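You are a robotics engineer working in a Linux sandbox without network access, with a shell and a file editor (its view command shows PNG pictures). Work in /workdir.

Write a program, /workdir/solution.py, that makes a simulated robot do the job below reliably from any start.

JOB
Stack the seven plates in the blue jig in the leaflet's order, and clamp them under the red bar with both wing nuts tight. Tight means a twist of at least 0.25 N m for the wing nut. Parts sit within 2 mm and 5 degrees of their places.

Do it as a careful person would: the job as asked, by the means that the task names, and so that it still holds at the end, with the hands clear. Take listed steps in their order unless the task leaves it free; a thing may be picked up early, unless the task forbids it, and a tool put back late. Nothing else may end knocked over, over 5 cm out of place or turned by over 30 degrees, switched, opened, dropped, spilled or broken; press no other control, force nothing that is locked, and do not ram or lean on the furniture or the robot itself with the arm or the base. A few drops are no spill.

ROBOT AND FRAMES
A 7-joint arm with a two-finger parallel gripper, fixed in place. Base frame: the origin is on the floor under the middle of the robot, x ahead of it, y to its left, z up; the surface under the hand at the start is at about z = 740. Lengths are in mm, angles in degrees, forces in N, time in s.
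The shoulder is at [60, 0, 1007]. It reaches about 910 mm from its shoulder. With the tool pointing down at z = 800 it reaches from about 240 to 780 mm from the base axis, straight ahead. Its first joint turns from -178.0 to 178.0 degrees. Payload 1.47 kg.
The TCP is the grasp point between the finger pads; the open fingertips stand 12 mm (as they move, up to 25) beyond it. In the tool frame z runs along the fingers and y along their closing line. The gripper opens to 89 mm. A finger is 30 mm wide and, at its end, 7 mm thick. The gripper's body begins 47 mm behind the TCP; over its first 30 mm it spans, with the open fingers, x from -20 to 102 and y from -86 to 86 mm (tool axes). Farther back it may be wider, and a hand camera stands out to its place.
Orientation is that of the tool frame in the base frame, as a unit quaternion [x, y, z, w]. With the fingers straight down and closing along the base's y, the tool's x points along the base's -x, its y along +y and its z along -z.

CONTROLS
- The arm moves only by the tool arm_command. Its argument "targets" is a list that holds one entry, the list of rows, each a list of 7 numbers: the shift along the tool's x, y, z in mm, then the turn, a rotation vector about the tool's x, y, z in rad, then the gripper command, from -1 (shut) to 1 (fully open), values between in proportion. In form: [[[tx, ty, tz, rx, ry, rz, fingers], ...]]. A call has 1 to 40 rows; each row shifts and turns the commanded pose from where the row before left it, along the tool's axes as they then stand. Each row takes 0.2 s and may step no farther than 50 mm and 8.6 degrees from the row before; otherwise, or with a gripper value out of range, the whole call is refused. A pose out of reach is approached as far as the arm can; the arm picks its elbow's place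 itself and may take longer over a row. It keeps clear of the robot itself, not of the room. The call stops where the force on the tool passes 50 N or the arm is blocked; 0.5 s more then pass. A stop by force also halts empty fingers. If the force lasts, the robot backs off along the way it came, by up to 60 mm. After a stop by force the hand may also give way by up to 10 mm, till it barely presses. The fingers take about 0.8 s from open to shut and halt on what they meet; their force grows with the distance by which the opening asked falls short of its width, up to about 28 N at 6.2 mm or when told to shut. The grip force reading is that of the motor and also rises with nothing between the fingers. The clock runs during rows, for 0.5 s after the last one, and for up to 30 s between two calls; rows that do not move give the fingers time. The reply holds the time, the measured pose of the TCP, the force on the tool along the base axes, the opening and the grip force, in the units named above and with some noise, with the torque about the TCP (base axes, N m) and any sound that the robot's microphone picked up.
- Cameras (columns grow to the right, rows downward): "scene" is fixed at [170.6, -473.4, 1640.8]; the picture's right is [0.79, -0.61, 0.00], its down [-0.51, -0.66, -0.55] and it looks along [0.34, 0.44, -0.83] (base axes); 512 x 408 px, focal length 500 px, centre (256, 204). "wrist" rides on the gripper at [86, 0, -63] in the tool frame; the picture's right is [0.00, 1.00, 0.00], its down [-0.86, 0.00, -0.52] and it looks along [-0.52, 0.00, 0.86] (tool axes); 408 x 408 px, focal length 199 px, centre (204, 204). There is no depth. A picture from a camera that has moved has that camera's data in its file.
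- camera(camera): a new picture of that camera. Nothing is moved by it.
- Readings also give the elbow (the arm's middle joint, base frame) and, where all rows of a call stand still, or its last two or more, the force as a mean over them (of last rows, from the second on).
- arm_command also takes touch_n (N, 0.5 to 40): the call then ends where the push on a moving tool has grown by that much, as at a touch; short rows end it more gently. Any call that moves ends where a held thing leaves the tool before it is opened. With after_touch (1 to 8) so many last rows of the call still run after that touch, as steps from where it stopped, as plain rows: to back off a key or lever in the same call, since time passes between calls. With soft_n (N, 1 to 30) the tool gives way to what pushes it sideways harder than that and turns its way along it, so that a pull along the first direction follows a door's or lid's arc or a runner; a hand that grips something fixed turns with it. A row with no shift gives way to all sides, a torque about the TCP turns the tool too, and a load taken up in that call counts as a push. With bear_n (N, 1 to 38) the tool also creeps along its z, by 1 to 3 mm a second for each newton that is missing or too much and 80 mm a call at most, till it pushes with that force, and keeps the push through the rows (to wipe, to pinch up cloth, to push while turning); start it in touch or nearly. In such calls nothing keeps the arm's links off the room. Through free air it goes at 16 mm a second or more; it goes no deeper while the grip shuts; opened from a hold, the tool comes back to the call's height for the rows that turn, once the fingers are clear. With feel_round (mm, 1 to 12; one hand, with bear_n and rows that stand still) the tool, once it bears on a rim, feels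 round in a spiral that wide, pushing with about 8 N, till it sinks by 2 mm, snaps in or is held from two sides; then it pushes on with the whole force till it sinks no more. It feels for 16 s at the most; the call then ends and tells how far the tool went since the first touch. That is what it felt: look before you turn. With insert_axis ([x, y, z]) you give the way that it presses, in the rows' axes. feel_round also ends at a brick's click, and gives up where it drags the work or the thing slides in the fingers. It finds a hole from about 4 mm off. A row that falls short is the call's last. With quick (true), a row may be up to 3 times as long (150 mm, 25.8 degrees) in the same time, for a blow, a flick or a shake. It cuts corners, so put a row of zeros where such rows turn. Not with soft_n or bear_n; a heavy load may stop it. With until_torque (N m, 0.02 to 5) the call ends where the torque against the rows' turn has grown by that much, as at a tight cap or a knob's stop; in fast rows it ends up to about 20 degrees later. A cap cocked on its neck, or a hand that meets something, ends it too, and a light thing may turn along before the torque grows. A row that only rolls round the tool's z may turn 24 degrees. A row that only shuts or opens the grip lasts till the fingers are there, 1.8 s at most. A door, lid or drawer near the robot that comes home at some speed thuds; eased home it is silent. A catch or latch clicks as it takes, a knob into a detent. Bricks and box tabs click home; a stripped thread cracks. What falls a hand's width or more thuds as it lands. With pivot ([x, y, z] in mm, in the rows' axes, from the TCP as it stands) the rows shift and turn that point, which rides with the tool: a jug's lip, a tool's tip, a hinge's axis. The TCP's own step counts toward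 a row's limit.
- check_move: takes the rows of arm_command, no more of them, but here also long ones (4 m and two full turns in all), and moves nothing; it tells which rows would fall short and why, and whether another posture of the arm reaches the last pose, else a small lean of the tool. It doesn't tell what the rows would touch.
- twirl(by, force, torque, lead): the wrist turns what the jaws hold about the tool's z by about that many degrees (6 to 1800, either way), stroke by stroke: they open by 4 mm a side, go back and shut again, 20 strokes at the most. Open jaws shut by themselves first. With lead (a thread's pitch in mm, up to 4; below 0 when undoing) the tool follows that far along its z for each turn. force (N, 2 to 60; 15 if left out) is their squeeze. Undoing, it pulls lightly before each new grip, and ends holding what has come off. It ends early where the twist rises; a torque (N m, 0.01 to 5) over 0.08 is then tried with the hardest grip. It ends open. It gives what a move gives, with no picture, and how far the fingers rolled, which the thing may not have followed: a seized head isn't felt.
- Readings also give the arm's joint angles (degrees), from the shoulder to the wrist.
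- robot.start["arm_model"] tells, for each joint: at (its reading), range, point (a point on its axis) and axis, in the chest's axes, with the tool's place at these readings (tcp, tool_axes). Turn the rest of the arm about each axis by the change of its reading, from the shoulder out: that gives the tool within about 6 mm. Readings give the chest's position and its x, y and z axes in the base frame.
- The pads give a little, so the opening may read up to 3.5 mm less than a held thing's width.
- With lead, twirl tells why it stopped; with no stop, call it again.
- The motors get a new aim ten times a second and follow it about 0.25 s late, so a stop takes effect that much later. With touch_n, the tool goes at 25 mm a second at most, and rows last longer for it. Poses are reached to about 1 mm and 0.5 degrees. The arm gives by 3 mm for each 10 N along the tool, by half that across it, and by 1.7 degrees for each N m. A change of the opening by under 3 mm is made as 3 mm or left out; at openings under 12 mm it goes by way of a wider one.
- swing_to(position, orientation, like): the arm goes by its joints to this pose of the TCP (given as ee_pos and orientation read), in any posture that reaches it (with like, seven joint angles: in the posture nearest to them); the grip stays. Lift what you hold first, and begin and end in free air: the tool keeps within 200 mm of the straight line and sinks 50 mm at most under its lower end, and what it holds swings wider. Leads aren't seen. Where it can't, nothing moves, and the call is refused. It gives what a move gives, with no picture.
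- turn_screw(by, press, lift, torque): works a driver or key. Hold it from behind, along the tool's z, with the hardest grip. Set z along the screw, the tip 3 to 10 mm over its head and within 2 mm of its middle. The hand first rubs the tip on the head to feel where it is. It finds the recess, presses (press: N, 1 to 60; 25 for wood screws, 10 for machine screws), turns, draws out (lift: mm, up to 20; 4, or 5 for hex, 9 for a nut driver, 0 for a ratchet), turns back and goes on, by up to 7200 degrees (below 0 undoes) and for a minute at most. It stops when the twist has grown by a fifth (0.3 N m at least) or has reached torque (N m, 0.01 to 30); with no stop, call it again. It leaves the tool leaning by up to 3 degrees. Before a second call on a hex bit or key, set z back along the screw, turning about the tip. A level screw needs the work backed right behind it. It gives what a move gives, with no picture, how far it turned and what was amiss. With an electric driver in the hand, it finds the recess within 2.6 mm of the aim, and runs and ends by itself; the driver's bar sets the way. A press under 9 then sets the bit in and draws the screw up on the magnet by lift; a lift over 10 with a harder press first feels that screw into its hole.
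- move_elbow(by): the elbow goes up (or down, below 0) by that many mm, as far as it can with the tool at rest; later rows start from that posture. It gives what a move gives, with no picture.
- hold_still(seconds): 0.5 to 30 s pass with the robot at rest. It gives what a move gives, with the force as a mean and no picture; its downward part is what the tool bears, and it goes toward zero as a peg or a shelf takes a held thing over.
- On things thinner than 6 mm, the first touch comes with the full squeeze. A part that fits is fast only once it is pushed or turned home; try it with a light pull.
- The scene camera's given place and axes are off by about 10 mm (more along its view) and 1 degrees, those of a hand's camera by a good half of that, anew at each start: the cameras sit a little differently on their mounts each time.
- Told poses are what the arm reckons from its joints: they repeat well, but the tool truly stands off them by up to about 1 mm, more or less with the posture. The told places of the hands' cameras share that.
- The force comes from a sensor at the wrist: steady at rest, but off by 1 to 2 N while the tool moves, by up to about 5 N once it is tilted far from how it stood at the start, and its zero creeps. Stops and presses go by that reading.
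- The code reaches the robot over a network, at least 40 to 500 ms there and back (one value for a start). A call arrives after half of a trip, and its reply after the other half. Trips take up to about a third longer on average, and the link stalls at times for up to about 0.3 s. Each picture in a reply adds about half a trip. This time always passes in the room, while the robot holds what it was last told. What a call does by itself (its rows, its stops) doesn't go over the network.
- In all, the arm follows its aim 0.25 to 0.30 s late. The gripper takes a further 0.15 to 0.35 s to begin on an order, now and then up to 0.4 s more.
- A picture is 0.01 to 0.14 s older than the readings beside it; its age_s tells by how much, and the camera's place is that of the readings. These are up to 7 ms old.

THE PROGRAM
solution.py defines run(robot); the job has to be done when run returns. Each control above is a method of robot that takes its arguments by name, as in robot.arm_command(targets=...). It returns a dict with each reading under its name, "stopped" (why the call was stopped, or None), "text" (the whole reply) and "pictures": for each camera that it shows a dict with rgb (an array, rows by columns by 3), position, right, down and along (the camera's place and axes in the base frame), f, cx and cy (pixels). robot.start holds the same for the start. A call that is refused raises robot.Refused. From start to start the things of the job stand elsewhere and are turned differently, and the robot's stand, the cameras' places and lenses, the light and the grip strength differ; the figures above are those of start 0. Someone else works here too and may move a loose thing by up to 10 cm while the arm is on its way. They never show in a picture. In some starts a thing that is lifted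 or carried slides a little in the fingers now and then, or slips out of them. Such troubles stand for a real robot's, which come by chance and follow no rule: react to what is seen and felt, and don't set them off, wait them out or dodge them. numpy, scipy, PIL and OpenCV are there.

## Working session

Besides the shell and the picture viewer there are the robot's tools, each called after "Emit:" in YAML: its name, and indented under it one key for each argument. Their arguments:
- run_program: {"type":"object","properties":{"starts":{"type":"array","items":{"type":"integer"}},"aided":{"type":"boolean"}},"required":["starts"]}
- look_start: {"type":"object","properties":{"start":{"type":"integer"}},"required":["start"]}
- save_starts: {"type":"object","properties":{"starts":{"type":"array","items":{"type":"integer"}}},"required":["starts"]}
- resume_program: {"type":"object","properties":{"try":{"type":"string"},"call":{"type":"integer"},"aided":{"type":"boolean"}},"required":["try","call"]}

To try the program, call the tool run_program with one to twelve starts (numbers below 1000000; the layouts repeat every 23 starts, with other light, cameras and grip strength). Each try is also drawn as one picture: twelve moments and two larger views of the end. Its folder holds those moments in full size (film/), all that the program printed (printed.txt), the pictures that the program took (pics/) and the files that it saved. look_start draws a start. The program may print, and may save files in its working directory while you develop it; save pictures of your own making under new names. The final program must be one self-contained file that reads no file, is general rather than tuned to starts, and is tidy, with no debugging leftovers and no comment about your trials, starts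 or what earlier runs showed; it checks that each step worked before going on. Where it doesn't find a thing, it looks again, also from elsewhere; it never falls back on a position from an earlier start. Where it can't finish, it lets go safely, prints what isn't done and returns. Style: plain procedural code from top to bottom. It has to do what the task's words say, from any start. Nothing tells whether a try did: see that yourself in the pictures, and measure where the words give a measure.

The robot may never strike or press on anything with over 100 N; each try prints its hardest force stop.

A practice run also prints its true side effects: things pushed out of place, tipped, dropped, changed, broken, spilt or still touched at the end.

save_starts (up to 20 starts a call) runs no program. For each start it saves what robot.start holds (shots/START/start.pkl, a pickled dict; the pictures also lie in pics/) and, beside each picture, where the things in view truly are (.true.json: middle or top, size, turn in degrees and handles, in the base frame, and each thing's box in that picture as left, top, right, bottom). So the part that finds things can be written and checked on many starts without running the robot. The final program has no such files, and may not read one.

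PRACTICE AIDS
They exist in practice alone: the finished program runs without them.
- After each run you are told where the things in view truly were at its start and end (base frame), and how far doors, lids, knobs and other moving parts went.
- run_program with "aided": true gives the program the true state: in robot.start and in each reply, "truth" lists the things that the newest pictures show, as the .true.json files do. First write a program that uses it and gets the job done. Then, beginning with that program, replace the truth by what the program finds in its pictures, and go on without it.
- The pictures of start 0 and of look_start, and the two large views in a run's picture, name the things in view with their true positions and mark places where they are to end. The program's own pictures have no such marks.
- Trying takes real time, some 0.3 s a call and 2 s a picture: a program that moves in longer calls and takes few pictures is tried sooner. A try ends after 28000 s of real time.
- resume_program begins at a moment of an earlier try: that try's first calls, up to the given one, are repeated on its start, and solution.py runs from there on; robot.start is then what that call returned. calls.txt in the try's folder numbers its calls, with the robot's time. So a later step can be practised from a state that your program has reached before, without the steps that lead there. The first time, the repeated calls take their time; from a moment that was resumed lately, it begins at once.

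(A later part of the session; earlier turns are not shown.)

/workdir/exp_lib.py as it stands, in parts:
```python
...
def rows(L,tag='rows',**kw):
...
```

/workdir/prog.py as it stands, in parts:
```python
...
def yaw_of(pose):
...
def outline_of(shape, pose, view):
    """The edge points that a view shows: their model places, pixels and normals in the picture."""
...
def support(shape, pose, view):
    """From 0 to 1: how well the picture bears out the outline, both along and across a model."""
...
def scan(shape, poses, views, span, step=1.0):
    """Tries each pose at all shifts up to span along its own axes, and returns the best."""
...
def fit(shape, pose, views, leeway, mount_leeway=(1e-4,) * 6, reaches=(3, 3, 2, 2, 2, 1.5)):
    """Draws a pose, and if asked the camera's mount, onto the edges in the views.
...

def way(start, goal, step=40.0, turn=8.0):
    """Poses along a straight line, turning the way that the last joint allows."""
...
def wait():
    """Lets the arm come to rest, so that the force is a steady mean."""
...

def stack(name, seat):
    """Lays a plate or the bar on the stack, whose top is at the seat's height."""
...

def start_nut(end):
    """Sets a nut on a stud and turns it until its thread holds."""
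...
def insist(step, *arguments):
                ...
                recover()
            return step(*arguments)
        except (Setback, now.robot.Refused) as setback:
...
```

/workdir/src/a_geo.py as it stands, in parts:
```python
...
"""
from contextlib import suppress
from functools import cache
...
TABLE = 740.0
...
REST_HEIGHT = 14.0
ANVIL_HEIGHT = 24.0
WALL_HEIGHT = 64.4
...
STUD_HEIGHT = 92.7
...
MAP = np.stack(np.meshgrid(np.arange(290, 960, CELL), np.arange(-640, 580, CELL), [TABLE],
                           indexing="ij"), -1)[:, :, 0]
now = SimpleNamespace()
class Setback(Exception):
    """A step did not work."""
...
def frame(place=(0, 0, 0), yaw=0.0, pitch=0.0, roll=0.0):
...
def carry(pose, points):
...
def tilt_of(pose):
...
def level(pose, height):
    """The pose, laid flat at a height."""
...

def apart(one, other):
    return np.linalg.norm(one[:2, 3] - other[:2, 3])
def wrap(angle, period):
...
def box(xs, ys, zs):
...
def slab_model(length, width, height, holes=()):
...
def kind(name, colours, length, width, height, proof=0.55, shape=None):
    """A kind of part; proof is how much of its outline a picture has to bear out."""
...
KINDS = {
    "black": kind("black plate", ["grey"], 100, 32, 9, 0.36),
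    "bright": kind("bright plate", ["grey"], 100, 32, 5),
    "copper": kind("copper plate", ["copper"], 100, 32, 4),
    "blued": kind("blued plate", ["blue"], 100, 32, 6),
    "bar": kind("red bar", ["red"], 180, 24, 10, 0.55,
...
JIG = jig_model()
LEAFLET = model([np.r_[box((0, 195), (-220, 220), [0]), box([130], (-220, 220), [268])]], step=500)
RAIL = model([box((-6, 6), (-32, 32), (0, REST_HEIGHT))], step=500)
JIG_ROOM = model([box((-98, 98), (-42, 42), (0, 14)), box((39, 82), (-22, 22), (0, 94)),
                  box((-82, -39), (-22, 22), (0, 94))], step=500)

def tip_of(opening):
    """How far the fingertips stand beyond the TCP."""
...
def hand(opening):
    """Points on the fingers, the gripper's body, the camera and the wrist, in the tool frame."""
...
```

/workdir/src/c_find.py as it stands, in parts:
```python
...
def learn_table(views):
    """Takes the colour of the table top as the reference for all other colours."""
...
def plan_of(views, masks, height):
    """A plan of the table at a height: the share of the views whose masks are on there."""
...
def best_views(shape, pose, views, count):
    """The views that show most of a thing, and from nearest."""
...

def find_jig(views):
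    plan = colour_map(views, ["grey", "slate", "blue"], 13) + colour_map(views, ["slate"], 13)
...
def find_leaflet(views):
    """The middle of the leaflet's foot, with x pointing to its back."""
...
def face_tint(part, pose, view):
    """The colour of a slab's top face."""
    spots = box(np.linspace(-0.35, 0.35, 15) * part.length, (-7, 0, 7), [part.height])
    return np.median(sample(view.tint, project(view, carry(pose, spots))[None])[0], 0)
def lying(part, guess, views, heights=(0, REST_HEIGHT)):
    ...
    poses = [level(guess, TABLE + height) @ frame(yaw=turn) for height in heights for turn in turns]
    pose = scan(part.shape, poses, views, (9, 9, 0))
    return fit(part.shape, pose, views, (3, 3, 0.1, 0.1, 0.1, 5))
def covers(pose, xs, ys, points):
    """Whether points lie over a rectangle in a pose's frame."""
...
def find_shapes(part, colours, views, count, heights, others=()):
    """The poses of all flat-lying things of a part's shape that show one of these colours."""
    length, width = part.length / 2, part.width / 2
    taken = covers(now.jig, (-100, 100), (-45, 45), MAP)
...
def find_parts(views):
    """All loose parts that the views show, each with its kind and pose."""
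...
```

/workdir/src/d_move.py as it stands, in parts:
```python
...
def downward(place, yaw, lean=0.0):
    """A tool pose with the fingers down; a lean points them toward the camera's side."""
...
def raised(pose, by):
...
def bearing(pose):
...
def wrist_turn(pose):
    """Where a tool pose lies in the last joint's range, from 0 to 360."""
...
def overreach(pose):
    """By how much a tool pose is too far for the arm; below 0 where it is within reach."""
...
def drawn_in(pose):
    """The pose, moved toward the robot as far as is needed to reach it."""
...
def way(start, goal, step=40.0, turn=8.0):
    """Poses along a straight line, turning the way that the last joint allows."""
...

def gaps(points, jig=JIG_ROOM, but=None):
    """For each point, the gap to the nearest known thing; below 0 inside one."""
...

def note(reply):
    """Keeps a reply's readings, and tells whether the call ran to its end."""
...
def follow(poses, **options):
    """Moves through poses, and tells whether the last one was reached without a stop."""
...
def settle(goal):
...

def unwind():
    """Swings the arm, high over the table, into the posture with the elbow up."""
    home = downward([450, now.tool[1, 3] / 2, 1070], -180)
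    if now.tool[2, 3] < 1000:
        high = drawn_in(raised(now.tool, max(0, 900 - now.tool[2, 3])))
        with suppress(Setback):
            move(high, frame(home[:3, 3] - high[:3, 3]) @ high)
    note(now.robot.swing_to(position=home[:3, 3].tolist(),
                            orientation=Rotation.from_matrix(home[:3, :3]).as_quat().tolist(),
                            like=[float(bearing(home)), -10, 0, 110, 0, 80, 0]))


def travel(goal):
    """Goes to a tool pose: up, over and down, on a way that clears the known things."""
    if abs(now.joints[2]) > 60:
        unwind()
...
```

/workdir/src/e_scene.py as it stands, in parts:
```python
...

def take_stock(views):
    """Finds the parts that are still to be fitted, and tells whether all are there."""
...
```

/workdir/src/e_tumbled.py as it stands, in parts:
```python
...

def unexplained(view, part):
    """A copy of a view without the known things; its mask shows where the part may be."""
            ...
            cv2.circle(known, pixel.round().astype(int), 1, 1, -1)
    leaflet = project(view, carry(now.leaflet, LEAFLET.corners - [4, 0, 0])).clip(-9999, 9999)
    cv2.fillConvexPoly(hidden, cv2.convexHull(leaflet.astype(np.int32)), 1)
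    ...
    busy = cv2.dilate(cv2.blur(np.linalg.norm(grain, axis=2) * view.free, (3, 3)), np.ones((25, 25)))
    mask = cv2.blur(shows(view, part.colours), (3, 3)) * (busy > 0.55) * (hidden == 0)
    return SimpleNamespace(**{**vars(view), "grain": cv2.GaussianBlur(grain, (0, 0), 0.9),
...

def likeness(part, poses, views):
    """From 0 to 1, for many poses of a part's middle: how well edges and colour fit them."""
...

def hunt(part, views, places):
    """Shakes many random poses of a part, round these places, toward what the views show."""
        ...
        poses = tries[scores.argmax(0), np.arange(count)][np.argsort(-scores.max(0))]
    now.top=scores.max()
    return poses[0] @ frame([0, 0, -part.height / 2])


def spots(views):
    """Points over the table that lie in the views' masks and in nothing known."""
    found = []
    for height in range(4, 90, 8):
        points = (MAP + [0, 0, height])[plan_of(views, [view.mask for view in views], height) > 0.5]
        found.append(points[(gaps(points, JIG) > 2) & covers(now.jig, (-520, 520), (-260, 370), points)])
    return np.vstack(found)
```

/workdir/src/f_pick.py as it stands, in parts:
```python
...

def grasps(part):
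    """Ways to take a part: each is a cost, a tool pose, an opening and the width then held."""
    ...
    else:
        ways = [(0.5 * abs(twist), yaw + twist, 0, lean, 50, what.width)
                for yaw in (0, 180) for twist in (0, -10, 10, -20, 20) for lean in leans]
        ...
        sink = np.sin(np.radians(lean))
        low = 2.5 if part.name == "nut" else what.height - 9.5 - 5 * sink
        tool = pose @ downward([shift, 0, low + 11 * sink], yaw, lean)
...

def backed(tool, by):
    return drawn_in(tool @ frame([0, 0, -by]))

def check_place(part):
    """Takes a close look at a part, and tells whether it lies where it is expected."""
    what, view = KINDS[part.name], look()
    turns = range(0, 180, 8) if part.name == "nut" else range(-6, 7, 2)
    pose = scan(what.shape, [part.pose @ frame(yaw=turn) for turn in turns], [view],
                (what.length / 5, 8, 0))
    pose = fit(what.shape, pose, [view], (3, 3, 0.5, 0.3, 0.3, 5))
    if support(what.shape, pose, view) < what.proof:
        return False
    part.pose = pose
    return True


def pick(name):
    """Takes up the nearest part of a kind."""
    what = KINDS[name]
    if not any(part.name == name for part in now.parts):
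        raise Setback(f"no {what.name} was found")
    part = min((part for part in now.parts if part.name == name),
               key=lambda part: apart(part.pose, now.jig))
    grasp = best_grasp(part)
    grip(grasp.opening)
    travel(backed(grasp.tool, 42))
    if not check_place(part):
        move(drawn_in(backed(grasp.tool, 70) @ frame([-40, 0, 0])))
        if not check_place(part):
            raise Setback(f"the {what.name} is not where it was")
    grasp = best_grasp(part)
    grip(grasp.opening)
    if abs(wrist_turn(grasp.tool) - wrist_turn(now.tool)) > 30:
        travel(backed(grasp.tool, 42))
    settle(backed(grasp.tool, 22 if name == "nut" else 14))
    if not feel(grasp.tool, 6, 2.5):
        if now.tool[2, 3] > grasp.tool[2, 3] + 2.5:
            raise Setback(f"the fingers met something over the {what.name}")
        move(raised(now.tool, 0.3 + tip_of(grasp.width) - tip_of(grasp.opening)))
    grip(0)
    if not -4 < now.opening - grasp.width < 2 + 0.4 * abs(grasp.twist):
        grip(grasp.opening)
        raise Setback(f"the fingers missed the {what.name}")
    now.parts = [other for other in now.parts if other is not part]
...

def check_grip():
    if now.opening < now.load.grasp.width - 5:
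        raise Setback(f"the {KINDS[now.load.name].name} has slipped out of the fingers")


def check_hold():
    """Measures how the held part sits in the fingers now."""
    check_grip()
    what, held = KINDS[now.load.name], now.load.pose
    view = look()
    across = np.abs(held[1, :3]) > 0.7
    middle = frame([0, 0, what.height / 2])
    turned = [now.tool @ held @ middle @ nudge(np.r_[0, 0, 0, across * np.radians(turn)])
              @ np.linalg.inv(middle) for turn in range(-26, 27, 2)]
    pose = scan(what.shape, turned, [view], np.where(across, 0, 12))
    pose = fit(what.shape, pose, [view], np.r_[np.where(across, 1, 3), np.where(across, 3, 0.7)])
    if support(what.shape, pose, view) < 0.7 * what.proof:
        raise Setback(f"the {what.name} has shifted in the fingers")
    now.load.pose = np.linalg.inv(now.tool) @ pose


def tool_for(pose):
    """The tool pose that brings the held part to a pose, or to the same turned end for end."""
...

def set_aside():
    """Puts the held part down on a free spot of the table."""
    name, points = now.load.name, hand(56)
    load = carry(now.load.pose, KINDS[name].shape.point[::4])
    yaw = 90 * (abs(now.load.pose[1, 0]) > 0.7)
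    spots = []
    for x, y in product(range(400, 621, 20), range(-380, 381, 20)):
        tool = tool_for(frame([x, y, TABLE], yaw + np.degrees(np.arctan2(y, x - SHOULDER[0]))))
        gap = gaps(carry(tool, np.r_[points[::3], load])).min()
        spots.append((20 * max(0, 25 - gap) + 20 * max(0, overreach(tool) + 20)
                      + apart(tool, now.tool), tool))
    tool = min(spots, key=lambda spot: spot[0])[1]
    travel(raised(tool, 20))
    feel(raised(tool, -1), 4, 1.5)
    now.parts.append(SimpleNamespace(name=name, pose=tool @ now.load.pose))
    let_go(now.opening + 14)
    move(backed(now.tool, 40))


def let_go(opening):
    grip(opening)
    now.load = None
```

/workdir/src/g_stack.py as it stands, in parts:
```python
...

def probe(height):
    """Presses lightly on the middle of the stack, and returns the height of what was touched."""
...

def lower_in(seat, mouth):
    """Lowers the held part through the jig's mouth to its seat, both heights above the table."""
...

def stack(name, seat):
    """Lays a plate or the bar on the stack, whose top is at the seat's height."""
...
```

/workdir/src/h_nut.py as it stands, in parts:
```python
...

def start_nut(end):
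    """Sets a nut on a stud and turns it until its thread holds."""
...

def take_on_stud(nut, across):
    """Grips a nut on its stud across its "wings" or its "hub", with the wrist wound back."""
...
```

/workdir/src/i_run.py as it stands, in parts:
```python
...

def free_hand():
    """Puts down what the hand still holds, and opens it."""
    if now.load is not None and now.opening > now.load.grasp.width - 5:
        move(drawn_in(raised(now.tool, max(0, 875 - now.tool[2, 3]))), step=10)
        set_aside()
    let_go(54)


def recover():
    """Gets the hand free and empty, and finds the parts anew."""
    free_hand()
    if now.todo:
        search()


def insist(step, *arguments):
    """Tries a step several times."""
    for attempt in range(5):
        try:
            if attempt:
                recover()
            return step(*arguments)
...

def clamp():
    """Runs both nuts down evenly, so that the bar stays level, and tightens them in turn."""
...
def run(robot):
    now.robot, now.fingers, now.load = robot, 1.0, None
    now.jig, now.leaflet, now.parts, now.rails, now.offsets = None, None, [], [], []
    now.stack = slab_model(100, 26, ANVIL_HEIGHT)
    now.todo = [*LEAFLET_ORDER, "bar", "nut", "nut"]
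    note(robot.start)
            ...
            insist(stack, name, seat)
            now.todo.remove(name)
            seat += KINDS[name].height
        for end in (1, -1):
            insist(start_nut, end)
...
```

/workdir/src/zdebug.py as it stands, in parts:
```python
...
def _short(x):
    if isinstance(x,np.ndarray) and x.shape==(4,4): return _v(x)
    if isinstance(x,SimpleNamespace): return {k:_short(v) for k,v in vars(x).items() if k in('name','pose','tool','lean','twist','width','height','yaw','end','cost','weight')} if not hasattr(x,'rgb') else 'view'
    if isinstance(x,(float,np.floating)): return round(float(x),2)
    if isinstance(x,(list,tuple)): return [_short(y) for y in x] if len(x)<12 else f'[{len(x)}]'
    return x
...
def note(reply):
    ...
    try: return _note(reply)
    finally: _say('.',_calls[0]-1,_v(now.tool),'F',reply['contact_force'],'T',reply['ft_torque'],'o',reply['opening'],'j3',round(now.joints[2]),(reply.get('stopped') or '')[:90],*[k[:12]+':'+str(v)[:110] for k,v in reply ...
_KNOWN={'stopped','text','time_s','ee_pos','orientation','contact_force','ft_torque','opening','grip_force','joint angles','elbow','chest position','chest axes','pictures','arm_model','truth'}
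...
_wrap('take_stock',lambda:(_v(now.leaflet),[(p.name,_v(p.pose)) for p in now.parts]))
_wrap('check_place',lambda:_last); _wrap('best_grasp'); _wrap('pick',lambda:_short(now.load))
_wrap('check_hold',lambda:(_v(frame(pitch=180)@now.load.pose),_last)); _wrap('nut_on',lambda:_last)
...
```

```bash
cd /workdir; cp -r src src_bak1; cat > e1.py <<'E'
from sub import *
sub('a_geo.py','from contextlib import suppress','from collections import Counter\nfrom contextlib import suppress')
sub('a_geo.py','''def apart(one, other):''','''def middle_of(part):
    return carry(part.pose, [0, 0, KINDS[part.name].height / 2])


def apart(one, other):''')

between('d_move.py','def gaps(','def note(','''def known_things(jig, but=None):
    """Poses and shapes of all that is known to stand on the table."""
    parts = [(part.pose, KINDS[part.name].shape) for part in now.parts if part is not but]
    things = [(now.leaflet, LEAFLET), (now.jig, jig), *now.fixed, *parts]
    return [(pose, shape) for pose, shape in things if pose is not None]


def gaps(points, jig=JIG_ROOM, but=None):
    """For each point, the gap to the nearest known thing; below 0 inside one."""
    gap = np.full(points.shape[:-1], 99.0)
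    for pose, shape in known_things(jig, but):
        local = carry(np.linalg.inv(pose), points)
        for planes in shape.faces:
            gap = np.minimum(gap, (local @ planes[:, :3].T + planes[:, 3]).max(-1))
    return gap


''')
between('d_move.py','def unwind(','def travel(','''def unwind():
    """Swings the arm, high over the table, into the posture with the elbow up."""
    home = downward([450, now.tool[1, 3] / 2, 1070], -180)
    high = drawn_in(raised(now.tool, max(0, 900 - now.tool[2, 3])))
    for start in (frame(home[:3, 3] - high[:3, 3]) @ high, home):
        with suppress(Setback):
            move(*([high] if now.tool[2, 3] < 900 else []), start)
        with suppress(now.robot.Refused):
            note(now.robot.swing_to(position=home[:3, 3].tolist(),
                                    orientation=Rotation.from_matrix(home[:3, :3]).as_quat().tolist(),
                                    like=[float(bearing(home)), -10, 0, 110, 0, 80, 0]))
            return


''')
sub('d_move.py','if abs(now.joints[2]) > 60:','if abs(now.joints[2]) > 72:')

between('e_scene.py','def take_stock(',None,'''def missing():
    """How many parts of each kind are still to be fitted but have not been found."""
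    return Counter(now.todo) - Counter(part.name for part in now.parts)


def take_stock(views):
    """Notes where the leaflet, the parts and their rests are, and tells whether all are there."""
    now.leaflet = find_leaflet(views)
    now.parts = sorted(find_parts(views), key=lambda part: apart(part.pose, now.jig))
    now.fixed = [(part.pose @ frame([x, 0, -REST_HEIGHT]), RAIL)
                 for part in now.parts for x in (-30, 30)
                 if abs(part.pose[2, 3] - TABLE - REST_HEIGHT) < 4]
    return Counter(now.todo) == Counter(part.name for part in now.parts)


def get_ready():
    """Finds the jig and the parts, looking again from elsewhere while something is missing."""
    unwind()
    views, measured = [], False
    for turn in range(4):
        views = views[-10:] + sweep(turn)
        if not measured:
            now.mount = np.eye(4)
            learn_table(views)
            now.jig = find_jig(views)
        if not measured and now.jig is not None:
            now.leaflet = find_leaflet(views)
            measured = measure_jig()
        if measured and take_stock(views):
            return
    if not measured:
        raise Setback("the jig was not found")
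''')

sub('c_find.py','''def find_jig(views):''','''def borne_out(part, views):
    """How well the views that show a part best bear out its pose."""
    shape = KINDS[part.name].shape
    scores = sorted(support(shape, part.pose, view) for view in best_views(shape, part.pose, views, 3))
    return np.mean(scores[-2:] or 0)


def find_jig(views):''')

between('e_tumbled.py','def unexplained(','    leaflet =','''def unexplained(view, what):
    """A copy of a view without the known things; its mask shows where such a part may be."""
    hidden, known = np.zeros((2, *view.free.shape), np.uint8)
    for pose, shape in known_things(JIG):
        for pixel in outline_of(shape, pose, view)[1]:
            cv2.circle(known, pixel.round().astype(int), 1, 1, -1)
''')
sub('e_tumbled.py','    now.top=scores.max()\n','')
s=open('src/e_tumbled.py').read()
for a,b in (('part.colours','what.colours'),('likeness(part','likeness(what'),('hunt(part','hunt(what'),('part.shape','what.shape'),('part.height','what.height'),('part.width','what.width'),('part.length','what.length')): s=s.replace(a,b)
open('src/e_tumbled.py','w').write(s)
between('e_tumbled.py','def spots(',None,'''def spots(views):
    """Points over the table that lie in the views' masks and in nothing known."""
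    masks = [view.mask for view in views]
    points = np.vstack([(MAP + [0, 0, height])[plan_of(views, masks, height) > 0.5]
                        for height in range(4, 108, 8)])
    points = points[covers(now.jig, (-470, 470), (-260, 330), points)]
    return points[gaps(points, JIG) > 2]


def inspect(name, place):
    """Looks at a place from three sides, and notes a part that lies there in whatever way."""
    what, views = KINDS[name], []
    grip(56)
    for turn in (270, 180, 90):
        tool = downward([*place[:2], max(880, place[2] + 95)], bearing(frame(place)) - turn)
        while gaps(carry(tool, hand(56))).min() < 15:
            tool = frame([-10, 0, 5]) @ tool
        travel(drawn_in(tool))
        views.append(look())
    clues = [unexplained(view, what) for view in views]
    places = np.vstack([place, spots(clues)])
    pose = hunt(what, clues, places[np.linalg.norm(places - place, axis=1) < 40])
    pose = fit(what.shape, pose, views, (2, 2, 2, 5, 3, 3))
    if name != "nut" and pose[2, 2] < 0:
        pose = pose @ frame([0, 0, what.height], roll=180)
    if pose[2, 2] > 0.997:
        pose = level(pose, pose[2, 3])
    part = SimpleNamespace(name=name, pose=pose)
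    if borne_out(part, views) > what.proof:
        now.parts.insert(0, part)


def search(name):
    """Sweeps the table, again and from elsewhere, until all parts of a kind are found."""
    what, views = KINDS[name], []
    for turn in range(3):
        views = views[-10:] + sweep(turn)
        now.parts = [part for part in now.parts if borne_out(part, views) > KINDS[part.name].proof]
        for part in find_parts(views):
            if missing()[part.name] and gaps(middle_of(part), JIG) > 0:
                inspect(part.name, middle_of(part))
        clues = [unexplained(view, what) for view in views]
        places = spots(clues)
        for _ in range(4):
            if missing()[name] and len(places):
                place = carry(hunt(what, clues, places), [0, 0, what.height / 2])
                inspect(name, place)
                places = places[np.linalg.norm((places - place)[:, :2], axis=1) > 30]
        if not missing()[name]:
            return
''')

between('f_pick.py','def grasps(','def backed(','''def flat_grasps(part):
    """Ways to take a part that lies flat: cost, fingertip pose, width, twist, fit for use."""
    what = KINDS[part.name]
    leans = (0, 4, 8, 12, 16, 20, 24, 28, 33)
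    if part.name == "nut":
        ways = [(0, yaw, 0, lean, 42) for yaw in (90, 270) for lean in leans]
        ways += [(20 + abs(twist) / 3, yaw + twist, 0, lean, 18)
                 for yaw in (0, 180) for twist in (0, -25, 25) for lean in leans]
    else:
        ways = [(0.5 * abs(twist), yaw + twist, 0, lean, what.width)
                for yaw in (0, 180) for twist in (0, -10, 10, -20, 20) for lean in leans]
        ways += [(8, yaw, shift, 0, what.width) for yaw in (0, 180) for shift in (-15, 15)]
    for cost, yaw, shift, lean, width in ways:
        sink = np.sin(np.radians(lean))
        low = 2.5 + 11 * sink if part.name == "nut" else what.height - 9.5 + 6 * sink
        yield SimpleNamespace(cost=cost + lean, tips=part.pose @ downward([shift, 0, low], yaw, lean),
                              width=width, twist=wrap(yaw, 90), rough=False,
                              usable=part.name != "nut" or (width == 42 and lean == 0))


def righting(held):
    """The lean of the tool, of those possible near the table, that brings a part most level."""
    return LEANS[(LEANS @ held)[:, 2, 2].argmax()]


def rough_grasps(part):
    """Ways to get hold of a part however it lies, good enough to put it down elsewhere."""
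    what, pose = KINDS[part.name], part.pose
    heading = np.degrees(np.arctan2(pose[1, 0], pose[0, 0]))
    if part.name == "nut":
        height, ways = 15, product((0, 90, 180, 270), [0], range(-24, 49, 8), (10, 5))
    else:
        height, ways = what.height / 2, product((0, 180), range(-30, 31, 15), (0, 15, 30), (10, 6, 3))
    for yaw, shift, lean, depth in ways:
        tips = downward(carry(pose, [shift, 0, height]), heading + yaw, lean) @ frame([0, 0, depth])
        held = np.linalg.inv(tips) @ pose
        askew = np.degrees(np.arccos(min(1, (righting(held) @ held)[2, 2])))
        cost = 120 - 2 * depth + abs(shift) / 2 + abs(lean) / 3 + max(0, askew - 25) / 2
        yield SimpleNamespace(cost=cost, tips=tips, twist=0, rough=True, usable=False,
                              width=np.ptp(carry(held, what.shape.corners)[:, 1]))


def best_grasp(part):
    """The grasp that is within reach, keeps clear of other things and costs least."""
    grasps = [*rough_grasps(part), *(flat_grasps(part) if part.pose[2, 2] > 0.997 else [])]
    best, lowest = None, np.inf
    for grasp in sorted(grasps, key=lambda grasp: grasp.cost):
        edge = carry(grasp.tips, box((-11, 11), (-grasp.width / 2, grasp.width / 2), [0]))
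        grasp.tool = raised(grasp.tips, max(0, TABLE + 0.3 - edge[:, 2].min()))
        grasp.tool = grasp.tool @ frame([0, 0, -tip_of(grasp.width)])
        grasp.opening = round(min(grasp.width + 18, 56))
        if grasp.cost < lowest and overreach(grasp.tool) < 0 and 15 < wrist_turn(grasp.tool) < 345:
            points = carry(grasp.tool, hand(grasp.opening))
            gap = min(gaps(points, but=part).min(), points[:, 2].min() - TABLE + 4)
            cost = grasp.cost + abs(wrist_turn(grasp.tool) - 180) / 90 + 8 * max(0, 4 - gap)
            if cost < lowest:
                best, lowest = grasp, cost
    if best is None:
        raise Setback(f"the {KINDS[part.name].name} is out of reach")
    return best


''')
between('f_pick.py','def check_place(','def check_grip(','''def check_place(part):
    """Takes a close look at a part, and tells whether it lies where it is expected."""
    what, view, pose = KINDS[part.name], look(), part.pose
    if pose[2, 2] > 0.997:
        turns = range(0, 180, 8) if part.name == "nut" else range(-6, 7, 2)
        pose = scan(what.shape, [pose @ frame(yaw=turn) for turn in turns], [view],
                    (what.length / 5, 8, 0))
        pose = fit(what.shape, pose, [view], (3, 3, 0.5, 0.3, 0.3, 5))
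    if support(what.shape, pose, view) < what.proof * (1 if pose[2, 2] > 0.997 else 0.5):
        return False
    part.pose = pose
    return True


def take(name):
    """Takes up the first known part of a kind."""
    what = KINDS[name]
    part = next((part for part in now.parts if part.name == name), None)
    if part is None:
        raise Setback(f"no {what.name} was found")
    grasp = best_grasp(part)
    grip(grasp.opening)
    travel(backed(grasp.tool, 55 if grasp.rough else 42))
    if not check_place(part):
        move(drawn_in(backed(grasp.tool, 70) @ frame([-40, 0, 0])))
        if not check_place(part):
            now.parts = [other for other in now.parts if other is not part]
            raise Setback(f"the {what.name} is not where it was")
    grasp = best_grasp(part)
    grip(grasp.opening)
    if abs(wrist_turn(grasp.tool) - wrist_turn(now.tool)) > 30:
        travel(backed(grasp.tool, 42))
    settle(backed(grasp.tool, 22 if name == "nut" or grasp.rough else 14))
    now.parts = [other for other in now.parts if other is not part]
    if not feel(grasp.tool, 6, 2.5):
        if now.tool[2, 3] > grasp.tool[2, 3] + (7 if grasp.rough else 2.5):
            raise Setback(f"the fingers met something over the {what.name}")
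        move(raised(now.tool, 0.3 + tip_of(grasp.width) - tip_of(grasp.opening)))
    grip(0)
    if grasp.rough and 0.4 < now.opening < grasp.width + 5:
        grasp.width = now.opening
    if now.opening < 0.4 or not -4 < now.opening - grasp.width < 2 + 0.4 * abs(grasp.twist):
        grip(grasp.opening)
        raise Setback(f"the fingers missed the {what.name}")
    held = np.linalg.inv(now.tool) @ part.pose @ frame(yaw=grasp.twist)
    now.load = SimpleNamespace(name=name, pose=held, grasp=grasp)
    held[1, 3] -= middle_of(now.load)[1]
    move(drawn_in(raised(now.tool, 25)), step=8)


def pick(name):
    """Takes up a part, putting it down and taking it anew until it is held fit for use."""
    for _ in range(4):
        take(name)
        if now.load.grasp.usable:
            return
        set_aside()
    raise Setback(f"the {KINDS[name].name} does not come to lie right")


def holding():
    return now.load is not None and now.opening > max(0.3, now.load.grasp.width - 5)


''')
between('f_pick.py','def check_grip(','def tool_for(','''def check_grip():
    if not holding():
        raise Setback(f"the {KINDS[now.load.name].name} has slipped out of the fingers")


def check_hold():
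    """Measures how the held part sits in the fingers now."""
    check_grip()
    what, view = KINDS[now.load.name], look()
    if now.load.name == "nut":
        pivot, axis, span, leeway = 17.7, "roll", (0, 0, 8), (1, 0.1, 3, 3, 0.7, 0.7)
    else:
        pivot, axis, span, leeway = what.height / 2, "pitch", (12, 0, 12), (3, 1, 3, 0.7, 3, 0.7)
    turned = [now.tool @ now.load.pose @ frame([0, 0, pivot], **{axis: turn}) @ frame([0, 0, -pivot])
              for turn in range(-26, 27, 2)]
    pose = fit(what.shape, scan(what.shape, turned, [view], span), [view], leeway)
    if support(what.shape, pose, view) < 0.7 * what.proof:
        raise Setback(f"the {what.name} has shifted in the fingers")
    now.load.pose = np.linalg.inv(now.tool) @ pose


''')
between('f_pick.py','def set_aside(','def let_go(','''def set_aside():
    """Puts the held part down on a free spot of the table, as level as the hand can get it."""
    name, held = now.load.name, now.load.pose
    lean, load = righting(held), carry(held, KINDS[name].shape.point[::4])
    points = np.r_[hand(56)[::3], load]
    tool, lowest = None, np.inf
    for x, y in product(range(-200, -59, 20), range(-260, 261, 20)):
        spot = frame(now.jig[:3, 3] + [x, y, -carry(lean, load)[:, 2].min()])
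        spot = spot @ frame(yaw=bearing(spot) - 180) @ lean
        cost = 20 * max(0, 35 - gaps(carry(spot, points)).min()) + 20 * max(0, overreach(spot) + 20)
        if cost + apart(spot, now.tool) < lowest:
            tool, lowest = spot, cost + apart(spot, now.tool)
    travel(raised(tool, 30))
    feel(raised(tool, -1), 4, 2.0)
    check_grip()
    part = SimpleNamespace(name=name, pose=now.tool @ held)
    sure = part.pose[2, 2] > 0.997 and not now.load.grasp.rough
    if not sure:
        move(raised(now.tool, 3))
    let_go(now.opening + 14)
    move(backed(now.tool, 40), step=10)
    if sure:
        now.parts.insert(0, SimpleNamespace(name=name, pose=level(part.pose, TABLE)))
    else:
        inspect(name, middle_of(part))


''')
sub('a_geo.py','''def tip_of(opening):''','''LEANS = np.array([frame(pitch=180 + lean) for lean in range(-24, 51)]
                 + [frame(pitch=180, roll=roll) for roll in (-35, -20, 20, 35)])


def tip_of(opening):''')

between('g_stack.py','def probe(','def lower_in(','''def stack_ends_at(top):
    """Presses lightly on the middle of the stack, and tells whether it has this height."""
    tool = now.jig @ downward([0, 0, top + tip_of(0)], 180)
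    move(raised(tool, max(12, now.tool[2, 3] + 18 - tool[2, 3])))
    grip(0)
    if feel(raised(tool, 4), 5, 2.0):
        feel(raised(tool, -12), 5, 1.0)
    excess = now.tool[2, 3] - tool[2, 3]
    move(raised(now.tool, 50))
    return abs(excess) < 2.2


def fell_into_place(what, top):
    """Feels whether a lost part lies on the stack, with nothing of it jutting out at the sides."""
    grip(what.width + 8)
    tool = now.jig @ downward([0, 0, top - 3 + tip_of(what.width + 8)], 180)
    travel(raised(tool, STUD_HEIGHT + 35 - top))
    return feel(tool, 4, 4.0) and stack_ends_at(top)


''')
between('g_stack.py','def stack(',None,'''def stack(name, seat, again):
    """Lays a plate or the bar on the stack, whose top is at the seat's height."""
    what = KINDS[name]
    if again and missing()[name] and fell_into_place(what, seat + what.height):
        return
    if again:
        search(name)
    pick(name)
    lower_in(seat, STUD_HEIGHT if name == "bar" else WALL_HEIGHT)
    let_go(what.width + 12)
    if not stack_ends_at(seat + what.height):
        raise Setback(f"the {what.name} does not lie on the stack")
''')

between('h_nut.py','def start_nut(','def take_on_stud(','''def start_nut(end, again):
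    """Sets a nut on a stud and turns it until its thread holds."""
    if again:
        search("nut")
    pick("nut")
    over = downward(stud(end, STUD_HEIGHT + 40)[:3, 3], bearing(stud(end)) - 45)
    for aside in (0, -2.5, 2.5):
        travel(over)
        check_hold()
        if tilt_of(now.load.pose) > 6:
            raise Setback("the wing nut has tipped in the fingers")
        miss = stud(end, STUD_HEIGHT + 2) - over @ now.load.pose
        tool = frame(miss[:3, 3]) @ over @ frame([aside, 0, 0])
        settle(tool)
        feel(raised(tool, -10), 3, 1.0)
        check_grip()
        follow(turning(end, 290, 12), bear_n=5)
        check_grip()
        pose = now.tool @ now.load.pose
        if pose[2, 3] < TABLE + STUD_HEIGHT - 6 or not feel(raised(now.tool, 10), 11, 1.0):
            check_grip()
            now.fixed.append((pose, KINDS["nut"].shape))
            return let_go(54)
    raise Setback("the wing nut does not go onto its stud")


''')

between('i_run.py','def free_hand(','def clamp(','''def free_hand():
    """Puts down what the hand still holds, and opens it."""
    if holding():
        move(drawn_in(raised(now.tool, max(0, 875 - now.tool[2, 3]))), step=10)
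        set_aside()
    let_go(54)


def insist(step, *arguments):
    """Tries a step several times, telling it whether it is being tried again."""
    for attempt in range(6):
        try:
            if attempt:
                free_hand()
            return step(*arguments, again=attempt > 0)
        except (Setback, now.robot.Refused) as setback:
            trouble = setback
    raise Setback(trouble)


''')
sub('i_run.py','def clamp():','def clamp(again):')
sub('i_run.py','''now.parts, now.rails, now.offsets = None, None, [], [], []
    now.stack = slab_model(100, 26, ANVIL_HEIGHT)
''','''now.parts, now.fixed, now.offsets = None, None, [], [], []
''')
sub('i_run.py','''            now.todo.remove(name)
            seat''','''            now.todo.remove(name)
            now.fixed.append((raised(now.jig, seat), KINDS[name].shape))
            seat''')
E
python3 e1.py && ./mk.sh && python3 -c "import prog" && grep -n "probe\|recover\|take_stock\|rails" src/*.py
```

```text
src/e_scene.py:41:def take_stock(views):
src/e_scene.py:64:        if measured and take_stock(views):
src/zdebug.py:39:_wrap('take_stock',lambda:(_v(now.leaflet),[(p.name,_v(p.pose)) for p in now.parts]))
src/zdebug.py:42:for _n in ('probe','lower_in','stack','set_aside','start_nut','run_down','tighten','recover','sweep','unwind'): _wrap(_n)
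```

```bash
cd /workdir; cat > e2.py <<'E'
from sub import *
between('d_move.py','def unwind(','def travel(','''def unwind():
    """Swings the arm, high over the table, into the posture with the elbow up."""
    home = downward([450, now.tool[1, 3] / 2, 1070], -180)
    quaternion = Rotation.from_matrix(home[:3, :3]).as_quat().tolist()
    for yaw in (yaw_of(now.tool), -180):
        with suppress(Setback):
            move(lifted(now.tool, 900), downward(home[:3, 3], yaw))
        with suppress(now.robot.Refused):
            note(now.robot.swing_to(position=home[:3, 3].tolist(), orientation=quaternion,
                                    like=[float(bearing(home)), -10, 0, 110, 0, 80, 0]))
            return


''')
sub('d_move.py','''def way(start''','''def lifted(pose, height):
    """The pose, raised to a height at least."""
    return drawn_in(raised(pose, max(0, height - pose[2, 3])))


def way(start''')
sub('i_run.py','move(drawn_in(raised(now.tool, max(0, 875 - now.tool[2, 3]))), step=10)','move(lifted(now.tool, 875), step=10)')
between('e_scene.py','def get_ready(',None,'''def get_ready():
    """Finds the jig and the parts, looking again from elsewhere while something is missing."""
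    unwind()
    for turn in range(3):
        now.mount = np.eye(4)
        views = sweep(turn)
        learn_table(views)
        now.jig = find_jig(views)
        if now.jig is not None:
            now.leaflet = find_leaflet(views)
            if measure_jig():
                break
    else:
        raise Setback("the jig was not found")
    for more in (1, 2):
        if take_stock(views):
            return
        views = views[-10:] + sweep(turn + more)
    take_stock(views)
''')
sub('g_stack.py','def stack(name, seat, again):','def stack(name, seat):')
sub('g_stack.py','''    if again and missing()[name] and fell_into_place(what, seat + what.height):
        return
    if again:
        search(name)
''','''    if missing()[name] and fell_into_place(what, seat + what.height):
        return
''')
sub('h_nut.py','def start_nut(end, again):','def start_nut(end):')
sub('h_nut.py','''    if again:
        search("nut")
''','')
sub('f_pick.py','''    for _ in range(4):
        take(name)
''','''    for _ in range(4):
        if missing()[name]:
            search(name)
        take(name)
''')
sub('i_run.py','def clamp(again):','def clamp():')
sub('i_run.py','"""Tries a step several times, telling it whether it is being tried again."""','"""Tries a step several times, each with an empty hand."""')
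sub('i_run.py','return step(*arguments, again=attempt > 0)','return step(*arguments)')
sub('i_run.py','        get_ready()','        insist(get_ready)')
sub('zdebug.py',"for _n in ('probe','lower_in','stack','set_aside','start_nut','run_down','tighten','recover','sweep','unwind'): _wrap(_n)",
"""for _n in ('stack_ends_at','fell_into_place','lower_in','stack','set_aside','start_nut','run_down','tighten','free_hand','sweep','unwind','search','hunt'): _wrap(_n)
_bo=borne_out; _b=[0]
def borne_out(p,v):
    _b[0]=(round(float(_bo(p,v)),2),_v(p.pose),round(p.pose[2,2],2)); return _b[0][0]
_wrap('inspect',lambda:_b[0])""")
sub('zdebug.py',"_wrap('pick',lambda:_short(now.load))","_wrap('take',lambda:_short(now.load))")
sub('zdebug.py',"'j3',round(now.joints[2]),","'j3',round(now.joints[2]),'j7',round(now.joints[6]),")
sub('zdebug.py',"'cost','weight')","'cost','rough')")
sub('zdebug.py',"    if isinstance(x,(float,np.floating))","    if isinstance(x,np.ndarray): return x.round(1).tolist() if x.size<7 else x.shape\n    if isinstance(x,(float,np.floating))")
sub('zdebug.py',"return [_short(y) for y in x] if len(x)<12","return [_short(y) for y in x] if len(x)<8")
E
python3 e2.py; cat > src/zdrop.txt <<'E'

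# ---- drop injection
_follow=follow; _rng=[None]; _left={}
def follow(poses,**o):
    if _rng[0] is None: _rng[0]=np.random.default_rng(int(abs(now.tool[:3,3]).sum()*1000+now.robot.start['pictures']['wrist']['rgb'].sum()))
    k=len(now.todo)
    if now.load is None or not now.load.grasp.usable or not holding() or 'bear_n' in o or k not in DROPS: return _follow(poses,**o)
    if k not in _left: _left[k]=int(_rng[0].integers(2,ROWS))
    if _left[k]<0 or _left[k]>=len(poses):
        _left[k]-=len(poses) if _left[k]>=0 else 0
        return _follow(poses,**o)
    n=_left[k]; _left[k]=-1; ps=poses[:n+3][:38]; rows=[]
    for i,(a,b) in enumerate(zip([now.tool,*ps],ps+[ps[-1]]*2)):
        s=np.linalg.inv(a)@b
        rows.append([*s[:3,3].tolist(),*Rotation.from_matrix(s[:3,:3]).as_rotvec().tolist(),now.fingers if i<n-1 else (now.opening+25)/44.45-1])
    rows.append([0]*6+[(now.opening+25)/44.45-1])
    note(now.robot.arm_command(targets=[rows],**o)); wait()
    _say('DROP',now.load.name,_v(now.tool)); print(round(_t[0]),'DROP',now.load.name,_v(np.linalg.inv(now.jig)@now.tool)[:3])
    _follow([raised(now.tool,20)]); _follow([now.tool]*5)
    return False
E
cat > mk.sh <<'E'
#!/bin/bash
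cd /workdir; cat src/[a-y]_*.py > prog.py
if [ "$1" = final ]; then cp prog.py solution.py
elif [ "$1" = drop ]; then (cat prog.py src/zdebug.py; echo "DROPS=$2; ROWS=${3:-40}"; cat src/zdrop.txt) > solution.py
elif [ -n "$1" ]; then cat prog.py src/zdebug.py > solution.py; fi
E
./mk.sh dev; python3 -c "
import os; os.chdir('/tmp'); import sys; sys.path.insert(0,'/workdir'); import solution"; cat runs/016_start50/calls.txt | sed -n 60,90p | cut -c1-120
```

```text
60 106.8 s arm_command
61 106.9 s camera
62 108.1 s arm_command
63 109.1 s arm_command
64 111.2 s arm_command
65 112.5 s arm_command
66 114.1 s arm_command
67 117.2 s arm_command
68 117.3 s camera
69 118.5 s arm_command
70 119.5 s arm_command
71 120.5 s arm_command
72 121.6 s arm_command
73 122.7 s hold_still
74 126.9 s arm_command
75 129.0 s arm_command
76 130.0 s arm_command
77 131.7 s arm_command
78 132.9 s arm_command
79 135.4 s arm_command
80 136.6 s arm_command
81 138.2 s arm_command
82 141.5 s arm_command
83 141.6 s camera
84 142.8 s arm_command
85 143.8 s arm_command
86 144.8 s arm_command
87 146.7 s arm_command
88 148.1 s arm_command
89 149.8 s arm_command
90 153.0 s arm_command
```

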